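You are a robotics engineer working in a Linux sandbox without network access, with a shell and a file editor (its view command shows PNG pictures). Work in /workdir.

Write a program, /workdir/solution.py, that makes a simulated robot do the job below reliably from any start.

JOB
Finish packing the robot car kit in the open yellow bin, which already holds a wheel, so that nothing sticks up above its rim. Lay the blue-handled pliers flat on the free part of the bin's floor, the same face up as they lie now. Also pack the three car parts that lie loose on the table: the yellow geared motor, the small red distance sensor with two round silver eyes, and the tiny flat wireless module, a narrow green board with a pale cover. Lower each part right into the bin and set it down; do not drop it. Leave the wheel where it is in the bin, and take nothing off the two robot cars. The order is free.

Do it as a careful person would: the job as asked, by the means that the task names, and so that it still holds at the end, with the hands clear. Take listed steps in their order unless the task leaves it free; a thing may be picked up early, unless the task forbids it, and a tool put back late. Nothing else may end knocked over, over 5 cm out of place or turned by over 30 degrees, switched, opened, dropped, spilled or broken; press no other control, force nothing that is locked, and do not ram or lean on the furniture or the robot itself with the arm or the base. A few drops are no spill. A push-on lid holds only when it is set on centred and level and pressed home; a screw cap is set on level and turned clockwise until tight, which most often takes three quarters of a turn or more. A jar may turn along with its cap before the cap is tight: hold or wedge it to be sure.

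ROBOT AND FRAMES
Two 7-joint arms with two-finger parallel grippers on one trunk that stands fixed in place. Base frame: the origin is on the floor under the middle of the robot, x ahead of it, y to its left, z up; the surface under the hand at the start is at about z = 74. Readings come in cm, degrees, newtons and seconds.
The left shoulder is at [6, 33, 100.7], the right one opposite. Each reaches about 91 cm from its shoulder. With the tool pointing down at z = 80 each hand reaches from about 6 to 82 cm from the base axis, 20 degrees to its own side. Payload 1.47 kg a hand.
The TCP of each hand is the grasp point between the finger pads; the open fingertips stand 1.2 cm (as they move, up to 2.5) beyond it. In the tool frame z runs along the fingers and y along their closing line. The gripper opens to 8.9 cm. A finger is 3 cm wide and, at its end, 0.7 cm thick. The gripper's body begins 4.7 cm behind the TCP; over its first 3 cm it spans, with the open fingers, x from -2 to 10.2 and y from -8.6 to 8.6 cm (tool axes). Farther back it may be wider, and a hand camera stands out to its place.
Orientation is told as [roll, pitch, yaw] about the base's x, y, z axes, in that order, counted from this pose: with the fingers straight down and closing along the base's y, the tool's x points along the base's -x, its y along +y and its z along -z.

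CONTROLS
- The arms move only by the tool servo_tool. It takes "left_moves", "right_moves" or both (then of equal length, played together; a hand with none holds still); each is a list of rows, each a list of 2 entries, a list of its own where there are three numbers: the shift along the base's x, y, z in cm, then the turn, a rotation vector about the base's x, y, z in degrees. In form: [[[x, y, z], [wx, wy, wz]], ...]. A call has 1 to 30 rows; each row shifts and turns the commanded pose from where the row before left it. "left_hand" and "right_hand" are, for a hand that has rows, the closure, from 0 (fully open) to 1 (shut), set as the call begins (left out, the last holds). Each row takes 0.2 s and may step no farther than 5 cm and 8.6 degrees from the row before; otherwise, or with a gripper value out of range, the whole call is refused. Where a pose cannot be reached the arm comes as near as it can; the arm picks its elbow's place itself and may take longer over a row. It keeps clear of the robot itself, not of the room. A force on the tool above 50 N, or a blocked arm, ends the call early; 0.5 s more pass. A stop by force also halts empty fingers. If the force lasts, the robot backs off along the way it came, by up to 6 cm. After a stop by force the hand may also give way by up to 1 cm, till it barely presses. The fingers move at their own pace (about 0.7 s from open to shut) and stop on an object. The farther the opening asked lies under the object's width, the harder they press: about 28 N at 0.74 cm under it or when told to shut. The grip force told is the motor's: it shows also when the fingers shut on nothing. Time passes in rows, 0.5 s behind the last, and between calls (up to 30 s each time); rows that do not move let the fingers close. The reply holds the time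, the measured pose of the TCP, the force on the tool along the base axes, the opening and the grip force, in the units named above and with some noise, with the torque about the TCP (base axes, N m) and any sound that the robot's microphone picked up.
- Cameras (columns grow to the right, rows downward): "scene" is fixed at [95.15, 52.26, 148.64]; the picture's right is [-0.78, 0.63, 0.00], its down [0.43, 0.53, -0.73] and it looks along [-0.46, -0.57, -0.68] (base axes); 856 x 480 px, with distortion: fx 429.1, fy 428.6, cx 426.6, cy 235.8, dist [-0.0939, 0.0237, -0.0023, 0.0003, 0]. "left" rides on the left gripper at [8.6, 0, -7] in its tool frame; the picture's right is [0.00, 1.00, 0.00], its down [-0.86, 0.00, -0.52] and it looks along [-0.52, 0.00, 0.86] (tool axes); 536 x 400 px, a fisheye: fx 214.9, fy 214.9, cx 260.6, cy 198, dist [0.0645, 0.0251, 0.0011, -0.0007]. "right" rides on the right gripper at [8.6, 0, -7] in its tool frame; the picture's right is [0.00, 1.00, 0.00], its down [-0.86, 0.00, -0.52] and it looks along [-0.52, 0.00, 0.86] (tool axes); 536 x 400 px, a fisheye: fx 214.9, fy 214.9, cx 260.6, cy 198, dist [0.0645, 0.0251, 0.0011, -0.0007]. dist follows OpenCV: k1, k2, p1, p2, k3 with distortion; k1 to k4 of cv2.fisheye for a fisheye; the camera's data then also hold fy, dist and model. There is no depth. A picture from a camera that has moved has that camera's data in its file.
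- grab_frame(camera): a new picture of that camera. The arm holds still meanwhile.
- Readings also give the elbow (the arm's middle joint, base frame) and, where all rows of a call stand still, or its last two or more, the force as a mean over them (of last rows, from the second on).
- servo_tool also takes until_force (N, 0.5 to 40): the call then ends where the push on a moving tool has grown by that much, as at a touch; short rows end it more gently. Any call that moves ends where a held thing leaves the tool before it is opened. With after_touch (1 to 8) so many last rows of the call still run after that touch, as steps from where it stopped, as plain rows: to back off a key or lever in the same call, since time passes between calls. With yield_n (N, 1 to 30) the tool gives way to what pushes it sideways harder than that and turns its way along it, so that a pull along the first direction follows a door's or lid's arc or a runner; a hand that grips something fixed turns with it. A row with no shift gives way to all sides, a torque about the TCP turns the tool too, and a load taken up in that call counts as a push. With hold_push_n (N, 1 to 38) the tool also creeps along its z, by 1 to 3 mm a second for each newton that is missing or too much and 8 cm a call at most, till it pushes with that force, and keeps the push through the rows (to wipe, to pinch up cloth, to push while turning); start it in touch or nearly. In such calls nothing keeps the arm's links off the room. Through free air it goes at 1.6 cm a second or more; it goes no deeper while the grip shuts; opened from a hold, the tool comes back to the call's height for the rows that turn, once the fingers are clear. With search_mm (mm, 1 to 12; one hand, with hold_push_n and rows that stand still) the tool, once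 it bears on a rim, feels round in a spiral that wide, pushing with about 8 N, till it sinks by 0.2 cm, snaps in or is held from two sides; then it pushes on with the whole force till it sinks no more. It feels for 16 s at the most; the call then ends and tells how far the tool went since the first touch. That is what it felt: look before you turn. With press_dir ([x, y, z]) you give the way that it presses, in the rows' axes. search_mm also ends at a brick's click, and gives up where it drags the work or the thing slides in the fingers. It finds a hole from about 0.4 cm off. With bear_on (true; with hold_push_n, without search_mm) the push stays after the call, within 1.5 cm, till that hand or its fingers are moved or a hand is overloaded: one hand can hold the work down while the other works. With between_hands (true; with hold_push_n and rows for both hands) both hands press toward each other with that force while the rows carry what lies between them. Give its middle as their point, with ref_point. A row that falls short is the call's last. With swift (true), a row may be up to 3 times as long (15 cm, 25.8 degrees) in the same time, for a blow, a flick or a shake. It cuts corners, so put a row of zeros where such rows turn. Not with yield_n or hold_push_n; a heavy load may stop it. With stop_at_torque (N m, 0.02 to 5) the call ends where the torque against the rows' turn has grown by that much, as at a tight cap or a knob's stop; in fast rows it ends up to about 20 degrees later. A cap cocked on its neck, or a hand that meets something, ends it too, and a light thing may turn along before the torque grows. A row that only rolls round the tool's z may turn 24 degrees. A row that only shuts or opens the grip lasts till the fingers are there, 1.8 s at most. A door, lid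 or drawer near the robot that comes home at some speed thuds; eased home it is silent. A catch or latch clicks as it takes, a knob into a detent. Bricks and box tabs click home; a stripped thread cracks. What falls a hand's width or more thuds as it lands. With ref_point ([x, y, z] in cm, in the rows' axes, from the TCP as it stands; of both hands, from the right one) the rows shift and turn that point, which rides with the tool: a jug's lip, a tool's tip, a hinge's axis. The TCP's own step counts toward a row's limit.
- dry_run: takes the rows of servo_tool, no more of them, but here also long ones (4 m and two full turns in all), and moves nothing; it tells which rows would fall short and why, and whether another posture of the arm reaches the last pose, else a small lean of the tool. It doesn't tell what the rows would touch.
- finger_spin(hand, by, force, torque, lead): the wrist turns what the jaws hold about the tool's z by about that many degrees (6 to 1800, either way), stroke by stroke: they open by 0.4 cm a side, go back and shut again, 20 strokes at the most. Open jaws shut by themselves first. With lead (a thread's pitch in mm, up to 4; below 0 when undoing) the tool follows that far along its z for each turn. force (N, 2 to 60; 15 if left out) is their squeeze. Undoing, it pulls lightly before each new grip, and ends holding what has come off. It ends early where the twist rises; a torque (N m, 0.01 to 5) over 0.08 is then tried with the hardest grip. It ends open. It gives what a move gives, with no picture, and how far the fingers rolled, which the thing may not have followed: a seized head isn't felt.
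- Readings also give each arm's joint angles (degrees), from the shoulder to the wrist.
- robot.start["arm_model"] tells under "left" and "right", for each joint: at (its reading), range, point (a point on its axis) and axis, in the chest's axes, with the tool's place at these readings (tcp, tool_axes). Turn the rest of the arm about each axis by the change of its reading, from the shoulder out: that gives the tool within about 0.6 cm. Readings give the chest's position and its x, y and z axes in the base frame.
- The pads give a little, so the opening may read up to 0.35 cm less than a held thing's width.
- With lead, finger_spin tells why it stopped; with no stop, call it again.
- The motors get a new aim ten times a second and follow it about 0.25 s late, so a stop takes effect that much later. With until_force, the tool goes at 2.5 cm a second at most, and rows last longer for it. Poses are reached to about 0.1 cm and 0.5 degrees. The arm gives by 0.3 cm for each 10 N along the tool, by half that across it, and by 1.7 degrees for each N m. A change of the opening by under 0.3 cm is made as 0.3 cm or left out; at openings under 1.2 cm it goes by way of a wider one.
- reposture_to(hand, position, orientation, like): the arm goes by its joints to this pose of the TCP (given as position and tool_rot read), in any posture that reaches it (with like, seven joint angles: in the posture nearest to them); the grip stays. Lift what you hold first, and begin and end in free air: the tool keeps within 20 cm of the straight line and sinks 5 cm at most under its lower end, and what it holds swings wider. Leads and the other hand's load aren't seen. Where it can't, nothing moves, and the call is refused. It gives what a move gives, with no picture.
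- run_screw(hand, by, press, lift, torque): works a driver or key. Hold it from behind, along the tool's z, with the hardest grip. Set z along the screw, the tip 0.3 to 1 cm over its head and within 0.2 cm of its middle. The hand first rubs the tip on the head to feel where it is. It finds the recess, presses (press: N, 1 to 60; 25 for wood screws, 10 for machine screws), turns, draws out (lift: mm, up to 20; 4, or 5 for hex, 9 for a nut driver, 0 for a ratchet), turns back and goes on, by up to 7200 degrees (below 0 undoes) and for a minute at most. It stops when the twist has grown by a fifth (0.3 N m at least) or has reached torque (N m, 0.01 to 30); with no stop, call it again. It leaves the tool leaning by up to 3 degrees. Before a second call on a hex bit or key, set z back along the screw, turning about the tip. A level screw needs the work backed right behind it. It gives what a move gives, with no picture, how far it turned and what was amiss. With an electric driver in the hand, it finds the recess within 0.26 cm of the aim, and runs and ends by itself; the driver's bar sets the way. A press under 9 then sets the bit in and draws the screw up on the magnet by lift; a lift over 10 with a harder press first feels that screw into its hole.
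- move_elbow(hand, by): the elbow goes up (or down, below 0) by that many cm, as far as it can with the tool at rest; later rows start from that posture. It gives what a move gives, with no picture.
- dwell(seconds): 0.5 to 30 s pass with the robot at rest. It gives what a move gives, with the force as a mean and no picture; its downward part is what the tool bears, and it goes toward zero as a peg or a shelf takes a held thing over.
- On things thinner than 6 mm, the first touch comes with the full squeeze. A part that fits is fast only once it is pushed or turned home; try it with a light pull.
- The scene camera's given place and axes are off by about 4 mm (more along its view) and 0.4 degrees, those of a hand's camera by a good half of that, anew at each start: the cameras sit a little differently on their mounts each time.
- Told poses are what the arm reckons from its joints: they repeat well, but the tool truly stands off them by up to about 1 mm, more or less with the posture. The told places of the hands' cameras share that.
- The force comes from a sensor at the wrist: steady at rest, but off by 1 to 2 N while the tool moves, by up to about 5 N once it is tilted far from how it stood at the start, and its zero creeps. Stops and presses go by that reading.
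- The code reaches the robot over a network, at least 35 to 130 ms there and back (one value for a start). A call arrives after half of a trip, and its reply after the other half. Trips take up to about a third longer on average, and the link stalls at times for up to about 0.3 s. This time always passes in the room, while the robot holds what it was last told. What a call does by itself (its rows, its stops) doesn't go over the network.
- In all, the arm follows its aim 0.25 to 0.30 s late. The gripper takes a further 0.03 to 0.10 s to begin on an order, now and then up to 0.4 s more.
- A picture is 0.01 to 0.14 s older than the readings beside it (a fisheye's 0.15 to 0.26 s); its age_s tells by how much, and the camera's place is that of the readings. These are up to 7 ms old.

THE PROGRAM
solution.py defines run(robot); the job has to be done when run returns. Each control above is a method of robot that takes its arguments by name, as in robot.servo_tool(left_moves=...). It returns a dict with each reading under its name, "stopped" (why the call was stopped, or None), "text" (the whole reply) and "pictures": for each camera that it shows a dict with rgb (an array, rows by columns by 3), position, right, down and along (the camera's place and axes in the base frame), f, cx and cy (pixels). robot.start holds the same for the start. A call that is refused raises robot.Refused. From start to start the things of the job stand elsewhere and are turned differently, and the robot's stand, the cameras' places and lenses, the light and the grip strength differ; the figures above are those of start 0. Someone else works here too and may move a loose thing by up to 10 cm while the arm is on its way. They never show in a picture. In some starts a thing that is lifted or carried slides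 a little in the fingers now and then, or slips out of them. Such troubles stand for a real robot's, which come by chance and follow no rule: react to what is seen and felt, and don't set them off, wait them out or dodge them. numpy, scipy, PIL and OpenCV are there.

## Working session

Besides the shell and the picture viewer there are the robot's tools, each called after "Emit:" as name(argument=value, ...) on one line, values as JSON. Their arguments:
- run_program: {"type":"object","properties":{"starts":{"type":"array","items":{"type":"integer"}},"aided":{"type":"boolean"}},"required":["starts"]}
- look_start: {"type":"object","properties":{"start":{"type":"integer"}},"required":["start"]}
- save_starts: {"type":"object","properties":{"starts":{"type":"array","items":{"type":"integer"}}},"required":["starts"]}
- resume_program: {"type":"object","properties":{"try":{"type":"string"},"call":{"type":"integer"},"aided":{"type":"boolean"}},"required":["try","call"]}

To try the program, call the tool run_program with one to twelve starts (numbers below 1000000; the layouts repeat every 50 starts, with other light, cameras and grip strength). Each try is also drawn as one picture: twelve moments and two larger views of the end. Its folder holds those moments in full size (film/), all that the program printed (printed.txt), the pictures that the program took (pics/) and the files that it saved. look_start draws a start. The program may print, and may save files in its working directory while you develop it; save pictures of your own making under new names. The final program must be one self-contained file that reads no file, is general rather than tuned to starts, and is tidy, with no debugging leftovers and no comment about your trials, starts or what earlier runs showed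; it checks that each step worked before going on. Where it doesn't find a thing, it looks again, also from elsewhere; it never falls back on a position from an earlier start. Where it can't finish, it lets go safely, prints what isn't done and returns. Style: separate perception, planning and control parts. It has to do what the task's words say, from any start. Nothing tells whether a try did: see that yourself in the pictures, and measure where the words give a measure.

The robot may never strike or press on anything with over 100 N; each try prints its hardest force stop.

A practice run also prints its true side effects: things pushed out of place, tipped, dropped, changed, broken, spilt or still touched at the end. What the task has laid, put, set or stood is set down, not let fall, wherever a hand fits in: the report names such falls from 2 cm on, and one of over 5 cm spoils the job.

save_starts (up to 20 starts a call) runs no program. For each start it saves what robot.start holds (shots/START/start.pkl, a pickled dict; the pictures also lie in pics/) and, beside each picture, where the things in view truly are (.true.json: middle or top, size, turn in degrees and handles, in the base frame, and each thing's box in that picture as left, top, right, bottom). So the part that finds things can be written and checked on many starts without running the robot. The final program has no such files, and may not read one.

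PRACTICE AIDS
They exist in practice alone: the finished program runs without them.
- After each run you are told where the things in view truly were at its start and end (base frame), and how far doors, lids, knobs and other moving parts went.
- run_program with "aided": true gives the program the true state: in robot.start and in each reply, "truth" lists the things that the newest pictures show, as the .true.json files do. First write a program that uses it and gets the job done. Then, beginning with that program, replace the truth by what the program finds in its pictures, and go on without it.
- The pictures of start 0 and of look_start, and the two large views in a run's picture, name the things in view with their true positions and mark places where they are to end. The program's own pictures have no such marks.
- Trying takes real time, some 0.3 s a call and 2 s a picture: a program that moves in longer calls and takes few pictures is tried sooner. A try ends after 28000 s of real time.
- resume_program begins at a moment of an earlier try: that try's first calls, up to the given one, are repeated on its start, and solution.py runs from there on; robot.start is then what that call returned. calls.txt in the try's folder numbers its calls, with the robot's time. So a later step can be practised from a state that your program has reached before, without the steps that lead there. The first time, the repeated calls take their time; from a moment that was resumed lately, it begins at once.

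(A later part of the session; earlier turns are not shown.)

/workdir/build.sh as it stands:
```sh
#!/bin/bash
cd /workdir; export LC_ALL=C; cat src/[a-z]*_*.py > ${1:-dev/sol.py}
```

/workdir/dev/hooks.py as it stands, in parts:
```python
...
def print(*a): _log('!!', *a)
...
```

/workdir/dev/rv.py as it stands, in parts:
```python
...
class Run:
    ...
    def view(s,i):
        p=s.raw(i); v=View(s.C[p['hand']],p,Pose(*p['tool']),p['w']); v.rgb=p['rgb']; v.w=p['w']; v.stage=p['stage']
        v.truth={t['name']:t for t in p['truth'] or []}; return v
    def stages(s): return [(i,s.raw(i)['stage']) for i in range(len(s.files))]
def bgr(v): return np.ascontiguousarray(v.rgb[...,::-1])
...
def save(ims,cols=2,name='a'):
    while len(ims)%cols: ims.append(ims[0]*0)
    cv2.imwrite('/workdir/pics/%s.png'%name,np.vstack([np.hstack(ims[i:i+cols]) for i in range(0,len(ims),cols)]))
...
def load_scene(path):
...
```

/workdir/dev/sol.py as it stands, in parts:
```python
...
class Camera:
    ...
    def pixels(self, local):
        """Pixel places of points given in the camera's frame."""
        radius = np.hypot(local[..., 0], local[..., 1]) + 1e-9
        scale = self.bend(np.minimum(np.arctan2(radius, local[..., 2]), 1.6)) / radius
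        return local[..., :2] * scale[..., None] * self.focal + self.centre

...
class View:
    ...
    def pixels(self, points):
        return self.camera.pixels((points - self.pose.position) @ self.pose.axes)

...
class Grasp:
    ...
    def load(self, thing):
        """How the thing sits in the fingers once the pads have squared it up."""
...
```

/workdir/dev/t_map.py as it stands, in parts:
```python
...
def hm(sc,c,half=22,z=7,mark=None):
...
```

```bash
cd /workdir; cat dev/rv.py; cat dev/ed.py; cat dev/lg.sh; ls runs | tail -50 | tr '\n' ' '
```

```text
import sys; sys.path.insert(0,'/workdir/dev'); sys.path.insert(0,'/workdir')
import numpy as np, cv2, glob, pickle, time
from cam import tile
import sol
from sol import *
np.set_printoptions(precision=2, suppress=True, linewidth=170)
class Run:
    def __init__(s,name):
        s.dir=sorted(glob.glob('/workdir/runs/%s*'%name))[0]; s.files=sorted(glob.glob(s.dir+'/v*.pkl')); s.C={}
        P=[]
        for f in s.files[:14]:
            p=pickle.load(open(f,'rb'))
            if p['stage']=='survey': P.append(p)
        for h in('left','right'):
            Q=[p for p in P if p['hand']==h]
            s.C[h]=Camera(Q[0],Pose(*Q[0]['tool'])); s.C[h].calibrate(Q)
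            if hasattr(s.C[h],'balance'): s.C[h].balance([(p,Pose(*p['tool']),p['w']) for p in Q])
    def raw(s,i): return pickle.load(open(s.files[i],'rb'))
    def view(s,i):
        p=s.raw(i); v=View(s.C[p['hand']],p,Pose(*p['tool']),p['w']); v.rgb=p['rgb']; v.w=p['w']; v.stage=p['stage']
        v.truth={t['name']:t for t in p['truth'] or []}; return v
    def stages(s): return [(i,s.raw(i)['stage']) for i in range(len(s.files))]
def bgr(v): return np.ascontiguousarray(v.rgb[...,::-1])
def dots(im,v,pts,col=(255,0,255),z=1):
    for q in v.pixels(pts): cv2.circle(im,tuple((q*z).round().astype(int)),0,col,-1)
    return im
def save(ims,cols=2,name='a'):
    while len(ims)%cols: ims.append(ims[0]*0)
    cv2.imwrite('/workdir/pics/%s.png'%name,np.vstack([np.hstack(ims[i:i+cols]) for i in range(0,len(ims),cols)]))
from data import truepose, show
def parts(M,v,pose,on_table=True):
    g=M.outline((pose.position-v.pose.position)@pose.axes); out=[]
    for n,p in g.items():
        c=sample(v.layers,v.pixels(pose.apply(p)))
        out.append('%s %s bare %.2f fit %.2f'%(n,np.median(c[:,:3],0),np.maximum(c[:,3]-1,0).mean(),likeness(n if n not in('rim','halo') else 'pale',c).mean()))
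    return '\n   '.join(out)
KN={k.name:k for k in KINDS}
def carried(R,i,v):
    l=R.raw(i)['load']; return l and Sighting(KN[l['kind']],v.tool@Pose(*l['held']),1)
def truebin(v):
    t=v.truth['parts bin']; return flat_pose(*t['centre'][:2],t['yaw']) if 'centre' in t else flat_pose(*t['top'][:2],t['yaw'])
import gzip
def load_scene(path):
    d=pickle.load(gzip.open(glob.glob('/workdir/runs/'+path)[0],'rb'))
    sc=Scene(Pose(*d['bin']),d['wheel']); c=sc.clutter
    c.solid=np.unpackbits(d['solid'])[:c.solid.size].reshape(c.solid.shape).astype(bool); c.table=d['table']
    sc.loose={KN[k]:Sighting(KN[k],Pose(*v),1) for k,v in d['loose'].items()}
    sc.packed={KN[k]:Pose(*v) for k,v in d['packed'].items()}
    K={h:Kinematics(d['start'],h) for h in('left','right')}
    r=d['readings']
    tools={h:Pose(np.array(r[h+'_position']),tool_axes(*r[h+'_tool_rot'][::-1])) for h in K}
    joints={h:np.radians(r[h+'_joint angles']) for h in K}
    loads={h:Load(KN[l[0]],KN[l[0]].sites[l[1]],Pose(*l[2]),l[3],l[4]) for h,l in d['loads'].items()}
    return sc,K,tools,joints,loads
def sub(f,a,b):
    if '/' not in f: 
        import glob; f=glob.glob('/workdir/src/%s_*'%f)[0]
    s=open(f).read(); assert s.count(a)==1,(f,a[:60],s.count(a)); open(f,'w').write(s.replace(a,b))
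def between(f,a,b,new):
    """replace from a (inclusive) up to b (exclusive)"""
    if '/' not in f: 
        import glob; f=glob.glob('/workdir/src/%s_*'%f)[0]
    s=open(f).read(); assert s.count(a)==1,(f,a[:60],s.count(a)); i=s.index(a); j=len(s) if b is None else s.index(b,i+1)
    open(f,'w').write(s[:i]+new+s[j:])
#!/bin/bash
# short digest of runs: lg.sh 016
for d in /workdir/runs/$1*; do echo "== $(basename $d) $(tail -1 $d/log.txt | cut -d']' -f1)]"; 
python3 - $d/log.txt <<'PY'
import sys,re
out=[]
for l in open(sys.argv[1]):
    m=re.match(r'\[ *(\d+)\|(\d+)\] +(.*)',l)
    if not m: continue
    n,t=m.group(2),m.group(3)
    if t.startswith('plan'):
        g=re.search(r'plan (\w+) (\w)\w+ site \[.* (\S+) *\] flip \S+ skew (\S+) tilt (\S+) lean (\S+) play \S+ strain (\S+) cost \S+ lvl (\S+) -> (.*)',t)
        out.append('\n  %s %s w%s s%s t%s l%s st%s%s%s'%(g[1][:4],g[2],g[3],g[4],g[5],g[6],g[7],'' if g[8]=='0.4' else ' L'+g[8],(' FETCH' if 'FETCH' in g[9] else '')+(' LEE' if 'LEE' in g[9] else '')))
    elif t.startswith('close_in'): out.append(' c'+t.split()[1]+':'+t.split()[2])
    elif t.startswith('lower'): out.append(' low%s%s'%('' if 'True' in t else '-FAIL',t.split()[3]))
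    elif t.startswith('held'):
        e=re.search(r'err \[(.*?)\] (\S+) tilt (\S+)/(\S+)',t)
        if e:
            v=[float(x) for x in e[1].split()]
            if max(map(abs,v))>.45 or abs(float(e[2]))>8: out.append(' HELD(%s)'%t[5:])
    elif t.startswith('setback'): out.append(' <%s @%s>'%(t[8:],n))
    elif t.startswith('STOP'): out.append(' STOP@%s(%s)'%(n,t[5:110]))
    elif t.startswith('search'): out.append(' '+t)
    elif t.startswith('confirm'): out.append(' ok:'+t.split()[2])
    elif t.startswith('!!') and ':' not in t: out.append(' '+t)
print(''.join(out)[1:])
PY
done
010_start0 010_start12 010_start13 010_start14 010_start16 010_start17 010_start18 010_start3 010_start4 010_start6 010_start8 011_start0 012_start0 013_start0 014_start3 014_start4 014_start5 014_start6 014_start8 014_start9 015_start3 016_start10 016_start11 016_start12 016_start13 016_start14 016_start16 016_start17 017_start1 017_start15 017_start18 017_start19 017_start2 017_start3 017_start7 018_start1 019_start7 020_start7 021_start50 021_start51 021_start52 021_start54 021_start55 021_start56 021_start58 021_start59 021_start61 021_start63 021_start65 021_start68 
```

```bash
cd /workdir; cat dev/t_map.py; cat dev/t_hard2.py; cat dev/t_shade.py; cat dev/t_shade2.py; cat dev/t_inbin.py; nproc
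```

```text
from rv import *
def hm(sc,c,half=22,z=7,mark=None):
    cl=sc.clutter; ob=cl.obstacles(sc.bin_pose)
    i0,j0=np.round((c[:2]-cl.LOW[:2])/cl.CELL).astype(int); n=int(half/cl.CELL)
    sub=np.pad(ob,((n,n),(n,n),(0,0)))[i0:i0+2*n,j0:j0+2*n]
    ims=[]
    for lo,hi in((0,2),(3,6),(7,11),(12,22)):
        k=sub[:,:,int(lo*2):int(hi*2)].mean(2)
        im=np.where(k>0,150-150*k,255).astype(np.uint8)[::-1,::-1]
        im=cv2.cvtColor(cv2.resize(im,(300,300),interpolation=cv2.INTER_NEAREST),cv2.COLOR_GRAY2BGR)
        s=300/(2*half)
        for kind,sg in sc.loose.items():
            for p in sg.pose.apply(kind.points(.4)):
                cv2.circle(im,(int(150-(p[1]-c[1])*s),int(150-(p[0]-c[0])*s)),0,(0,160,0),-1)
        cv2.circle(im,(150,150),2,(255,0,255),-1)
        if mark is not None:
            for p in mark:
                if lo<=p[2]-74<hi: cv2.circle(im,(int(150-(p[1]-c[1])*s),int(150-(p[0]-c[0])*s)),0,(0,0,255),-1)
        cv2.putText(im,'z %d-%d'%(lo,hi),(3,14),0,.5,(255,0,0),1); cv2.rectangle(im,(0,0),(299,299),(255,0,0)); ims.append(im)
    return ims
if __name__=='__main__':
    ims=[]
    for f,c in(('017_start1/scene146.gz',[79.6,14.2]),('017_start15/scene123.gz',[81.4,11.9]),('017_start7/scene136.gz',[75.8,18.4])):
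        ims+=hm(load_scene(f)[0],np.array(c))
    save(ims,4)
from rv import *
for f,tp in(('017_start1/scene146.gz',None),('017_start15/scene123.gz',None),('017_start7/scene136.gz',(75.8,18.4,10-14)),('017_start18/scene130.gz',(86.2,6.6,-115))):
    sc,K,T,J,L=load_scene(f)
    if tp: sc.loose[MODULE]=Sighting(MODULE,MODULE.resting(*tp,0),1)
    print(f)
    for lee in (1.2,2.4,3.):
        t=time.time(); p=plan_pick(sc,sc.loose[MODULE],K,'left',[],lee)
        if p:
            g=p.grasp; room=grasp_room(g,sc.loose[MODULE].pose,sc.obstacle_field(MODULE))
            print('  lee %.1f %s site %s w%.1f flip %d skew %d tilt %d play %.1f strain %.1f %s room %.2f n<0 %d  %.1fs'%(lee,p.hand,g.site.point[0],g.site.width,g.flip,g.skew,g.tilt,g.play,p.strain,'FETCH' if p.target is None else '',room.min(),(room<0).sum(),time.time()-t))
        else: print('  lee',lee,None,'%.1fs'%(time.time()-t))
from rv import *
import copy
def relit(v,k=31):
    v=copy.copy(v); light=v.colour[...,0]
    ground=cv2.medianBlur(np.clip(200+60*light,0,255).astype(np.uint8),k).astype(np.float32)/60-200/60
    ground=cv2.GaussianBlur(ground,(0,0),2)
    v.colour=v.colour.copy(); v.colour[...,0]=1.3*(light-ground)
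    v.layers=np.dstack([v.colour,v.layers[...,3]]); return v
SH=replace(MODULE,blocks=[replace(b,colour=c) for b,c in zip(MODULE.blocks,('dark','pale','dark'))],key_colour='dark',key_points=[(-1.35,0,0)],key_area=(.4,4))
if __name__=='__main__':
    R=Run('019_start7'); M=Matcher(SH); th=MODULE.resting(75.8,18.4,-4,0); ims=[]
    V=[relit(R.view(i)) for i in (12,14,15,4)]
    for v in V:
        print(M.scores(v,[th]),'\n  ',parts(M,v,th), len(M.seeds(v)))
        q=v.pixels(th.position).astype(int)
        g=np.clip(160+150*v.colour[...,0],0,255).astype(np.uint8)
        ims.append(cv2.resize(cv2.cvtColor(g,cv2.COLOR_GRAY2BGR)[q[1]-40:q[1]+40,q[0]-40:q[0]+40],(300,300),interpolation=cv2.INTER_CUBIC))
    save(ims,4)
    for vs in (V[:1],V[1:2],V[2:3],V[:3]):
        t=time.time(); f=M.search(vs,lambda p:True); print([(round(s.score,2),s.pose.position[:2].round(1).tolist(),round(bearing(s.pose.axes[:,0]))) for s in f[:4]],time.time()-t)
from t_shade import *
R=Run('020_start7'); M=Matcher(SH); th=MODULE.resting(75.8,18.4,-4,0); ims=[]
I=[17,18,19,20,21,22,23,24,31,32,33,35]
V=[relit(R.view(i)) for i in I]
for i,v in zip(I,V):
    d=v.pose.position-th.position; el=np.degrees(np.arcsin(d[2]/np.linalg.norm(d)))
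    q=v.pixels(th.position).astype(int)
    g=np.pad(np.clip(160+150*v.colour[...,0],0,255).astype(np.uint8),40)
    im=cv2.resize(cv2.cvtColor(g,cv2.COLOR_GRAY2BGR)[q[1]:q[1]+80,q[0]:q[0]+80],(200,200),interpolation=cv2.INTER_CUBIC)
    cv2.putText(im,'%d r%.0f e%.0f a%.0f %.2f'%(i,np.linalg.norm(d),el,bearing(d),M.scores(v,[th])[0][0]),(2,12),0,.4,(255,0,255)); ims.append(im)
save(ims,6)
from rv import *
ims=[]
for n in ('016_start10','016_start12','016_start16','017_start3','017_start19','017_start18'):
    R=Run(n); I=[i for i,s in R.stages() if s=='confirm'][-2:]
    for i in I[:1] if n>'016_start2' else I[1:]:
        v=R.view(i); b=truebin(v); q=v.pixels(b.apply([0,0,0.4])).astype(int)
        im=cv2.copyMakeBorder(bgr(v),100,100,100,100,0)[q[1]:q[1]+200,q[0]:q[0]+200]
        ims.append(cv2.resize(im,(400,400),interpolation=cv2.INTER_CUBIC))
save(ims,3)
2
```

```bash
cd /workdir; cp -r src bak/src_021; ./build.sh; cd dev; cat > t_map2.py <<'E'
from t_map import *
ims=[]
for f,c in(('017_start1/scene146.gz',[79.6,14.2]),('021_start65/scene113.gz',[81.4,11.9]),('017_start7/scene136.gz',[75.8,18.4])):
    ims+=hm(load_scene(f)[0],np.array(c))
save(ims,4)
R=Run('021_start51'); print(R.stages())
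E
python3 t_map2.py; ls /workdir/runs/021_start51 | tr '\n' ' '; ls /workdir/shots/1/pics
```

```text
[(0, 'survey'), (1, 'survey'), (2, 'survey'), (3, 'survey'), (4, 'survey'), (5, 'survey'), (6, 'survey'), (7, 'survey'), (8, 'survey'), (9, 'survey'), (10, 'survey'), (11, 'survey'), (12, 'close_in'), (13, 'stow'), (14, 'confirm'), (15, 'confirm'), (16, 'close_in'), (17, 'stow'), (18, 'confirm'), (19, 'confirm'), (20, 'plan'), (21, 'plan'), (22, 'plan'), (23, 'plan'), (24, 'plan'), (25, 'plan'), (26, 'close_in'), (27, 'search'), (28, 'search'), (29, 'plan'), (30, 'plan'), (31, 'plan'), (32, 'plan'), (33, 'plan'), (34, 'plan'), (35, 'close_in'), (36, 'stow'), (37, 'confirm'), (38, 'confirm'), (39, 'close_in'), (40, 'stow'), (41, 'confirm'), (42, 'confirm')]
calls.txt film film.png log.txt pics printed.txt scene126.gz solution.py v000.pkl v001.pkl v002.pkl v003.pkl v004.pkl v005.pkl v006.pkl v007.pkl v008.pkl v009.pkl v010.pkl v011.pkl v012.pkl v013.pkl v014.pkl v015.pkl v016.pkl v017.pkl v018.pkl v019.pkl v020.pkl v021.pkl v022.pkl v023.pkl v024.pkl v025.pkl v026.pkl v027.pkl v028.pkl v029.pkl v030.pkl v031.pkl v032.pkl v033.pkl v034.pkl v035.pkl v036.pkl v037.pkl v038.pkl v039.pkl v040.pkl v041.pkl v042.pkl 000_left.json
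000_left.png
000_left.true.json
000_right.json
000_right.png
000_right.true.json
000_scene.json
000_scene.png
000_scene.true.json
```

View /workdir/pics/a.png

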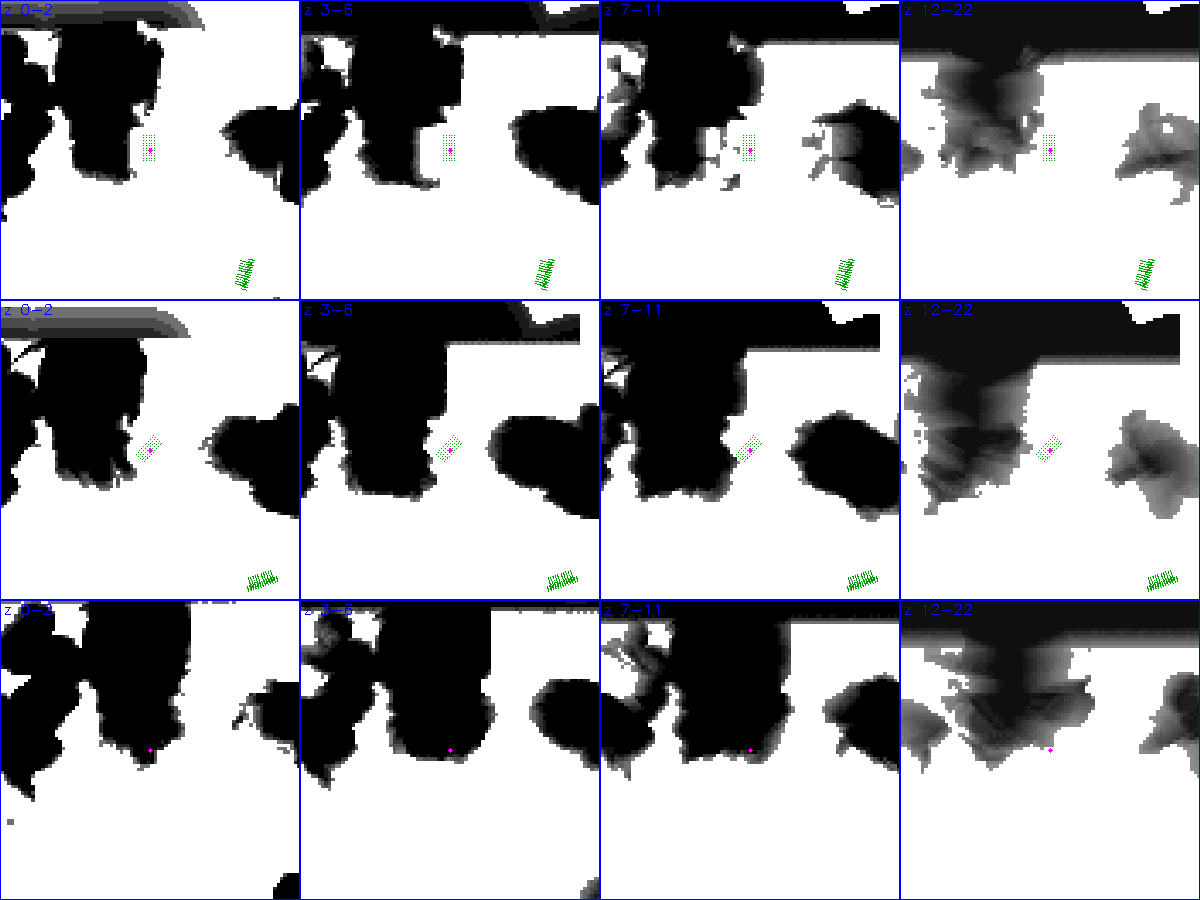

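```bash
cd /workdir/dev; cat > t_crop.py <<'E'
from rv import *
def crop(v,p,h=70,z=3):
    q=v.pixels(np.array(p,float)).astype(int)
    im=cv2.copyMakeBorder(bgr(v),h*3,h*3,h*3,h*3,0)[q[1]+2*h:q[1]+4*h,q[0]+2*h:q[0]+4*h]
    return cv2.resize(im,(2*h*z,2*h*z),interpolation=cv2.INTER_CUBIC)
if __name__=='__main__':
    ims=[]
    R=Run('021_start51')
    for i in (20,23,26): ims.append(crop(R.view(i),[79.6,14.2,78]))
    R=Run('021_start65'); I=[i for i,s in R.stages() if s=='plan']
    for i in (I[0],I[2],I[3]): ims.append(crop(R.view(i),[81.4,11.9,78]))
    save(ims,3)
E
python3 t_crop.py
```

```text
(no output)
```

View /workdir/pics/a.png

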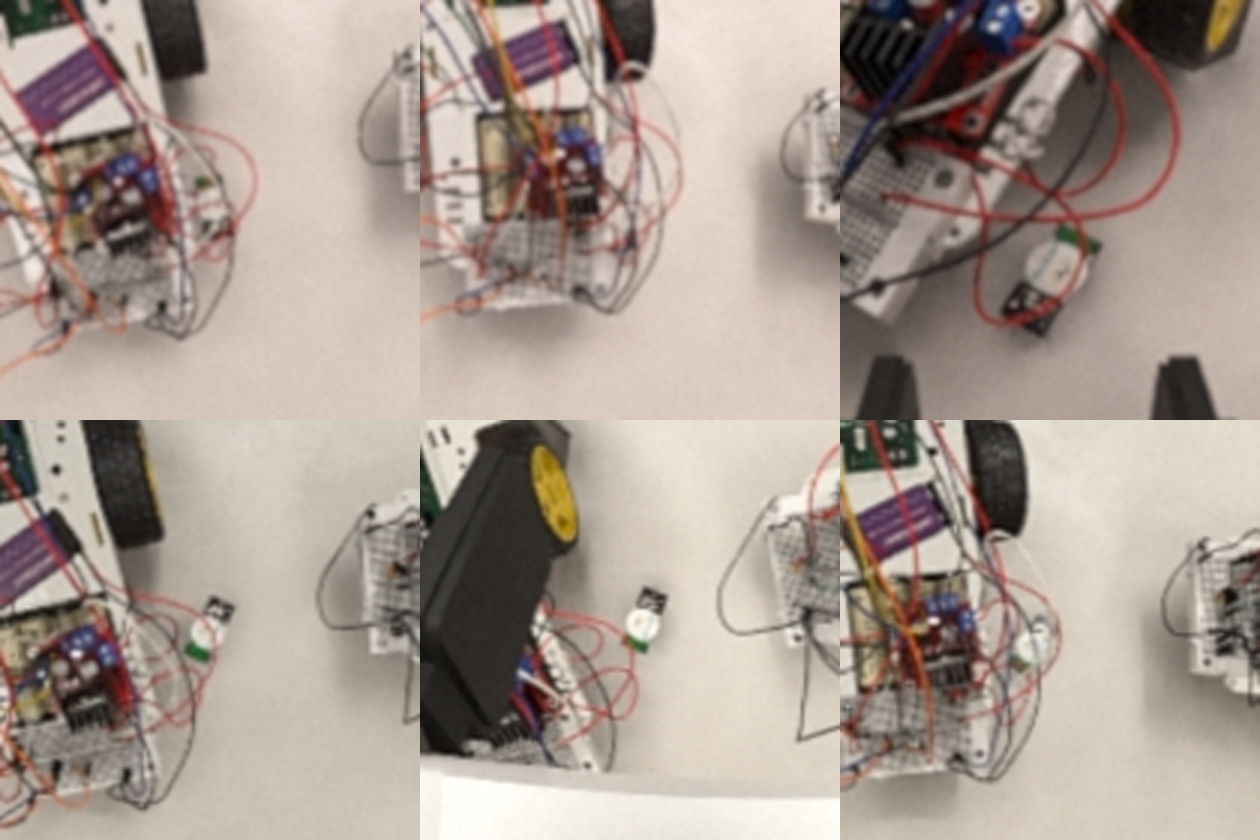

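```bash
cd /workdir/dev; cat > t_dist.py <<'E'
import json,glob,numpy as np
for s in range(20):
    T={}
    for f in glob.glob('/workdir/shots/%d/pics/*.true.json'%s):
        d=json.load(open(f))
        L=d if isinstance(d,list) else d.get('things',d)
        for t in L: T[t['name']]=t
    if s==0: print(list(T))
    P=lambda n: np.array(T[n].get('centre',T[n].get('top'))[:2]) if n in T else np.array([np.nan]*2)
    b=P('parts bin')
    print(s,b.round(),*['%s%s'%(n[:4],(P(n)-b).round().astype(int).tolist()) if n in T else '-' for n in ('pliers','geared motor','distance sensor','wireless module')])
print({n:(P(n)-b).round().tolist() for n in T})
E
python3 t_dist.py 2>&1 | cut -c1-900
```

```text
['pliers', 'parts bin', 'wireless module', 'geared motor', 'distance sensor', 'spare wheel']
0 [46. 10.] plie[25, -7] gear[-2, -31] dist[34, -20] wire[30, 15]
1 [31. 15.] plie[25, 1] gear[6, -27] dist[30, -15] wire[49, -1]
2 [51. 10.] plie[30, -4] gear[3, -40] dist[32, -23] wire[41, 12]
3 [46.  5.] plie[21, 2] gear[12, -27] dist[37, 4] wire[29, 17]
4 [41.  5.] plie[14, -11] gear[-5, -21] dist[34, -15] wire[33, 11]
5 [46. 10.] plie[18, 0] gear[1, -47] dist[34, -8] wire[36, 7]
6 [41. 15.] plie[21, -2] gear[2, -39] dist[34, 0] wire[43, -10]
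7 [31. 15.] plie[24, -3] gear[4, -32] dist[30, -29] wire[45, 3]
8 [41. 10.] plie[13, -6] gear[21, -12] dist[32, -6] wire[30, 13]
9 [46. 10.] plie[25, -6] gear[2, -44] dist[34, -25] wire[30, 24]
10 [41. 10.] plie[23, -1] gear[-5, -22] dist[32, -21] wire[31, 25]
11 [46. 15.] plie[12, -10] gear[-3, -24] dist[31, -9] wire[29, 27]
12 [41. 15.] plie[19, -10] gear[-4, -28] dist[36, -2] wire[43, 11]
13 [46. 10.] plie[14, -1] gear[24, -9] dist[30, 11] wire[37, 5]
14 [46. 10.] plie[14, -4] gear[12, -36] dist[32, -31] wire[33, -3]
15 [31. 15.] plie[21, -6] gear[-2, -35] dist[31, -19] wire[50, -3]
16 [41.  5.] plie[25, 5] gear[-4, -18] dist[38, -1] wire[34, -7]
17 [46. 15.] plie[25, 3] gear[-4, -17] dist[31, 2] wire[36, -3]
18 [46. 15.] plie[21, -2] gear[-2, -20] dist[32, -4] wire[40, -8]
19 [41.  5.] plie[18, -5] gear[0, -45] dist[32, -11] wire[31, 18]
{'pliers': [18.0, -5.0], 'parts bin': [0.0, 0.0], 'wireless module': [31.0, 18.0], 'geared motor': [0.0, -45.0], 'distance sensor': [32.0, -11.0], 'empty tape core': [18.0, -26.0], 'spare wheel': [3.0, 6.0], 'insulating tape': [23.0, -19.0], 'tester plunger': [22.0, -32.0]}
```

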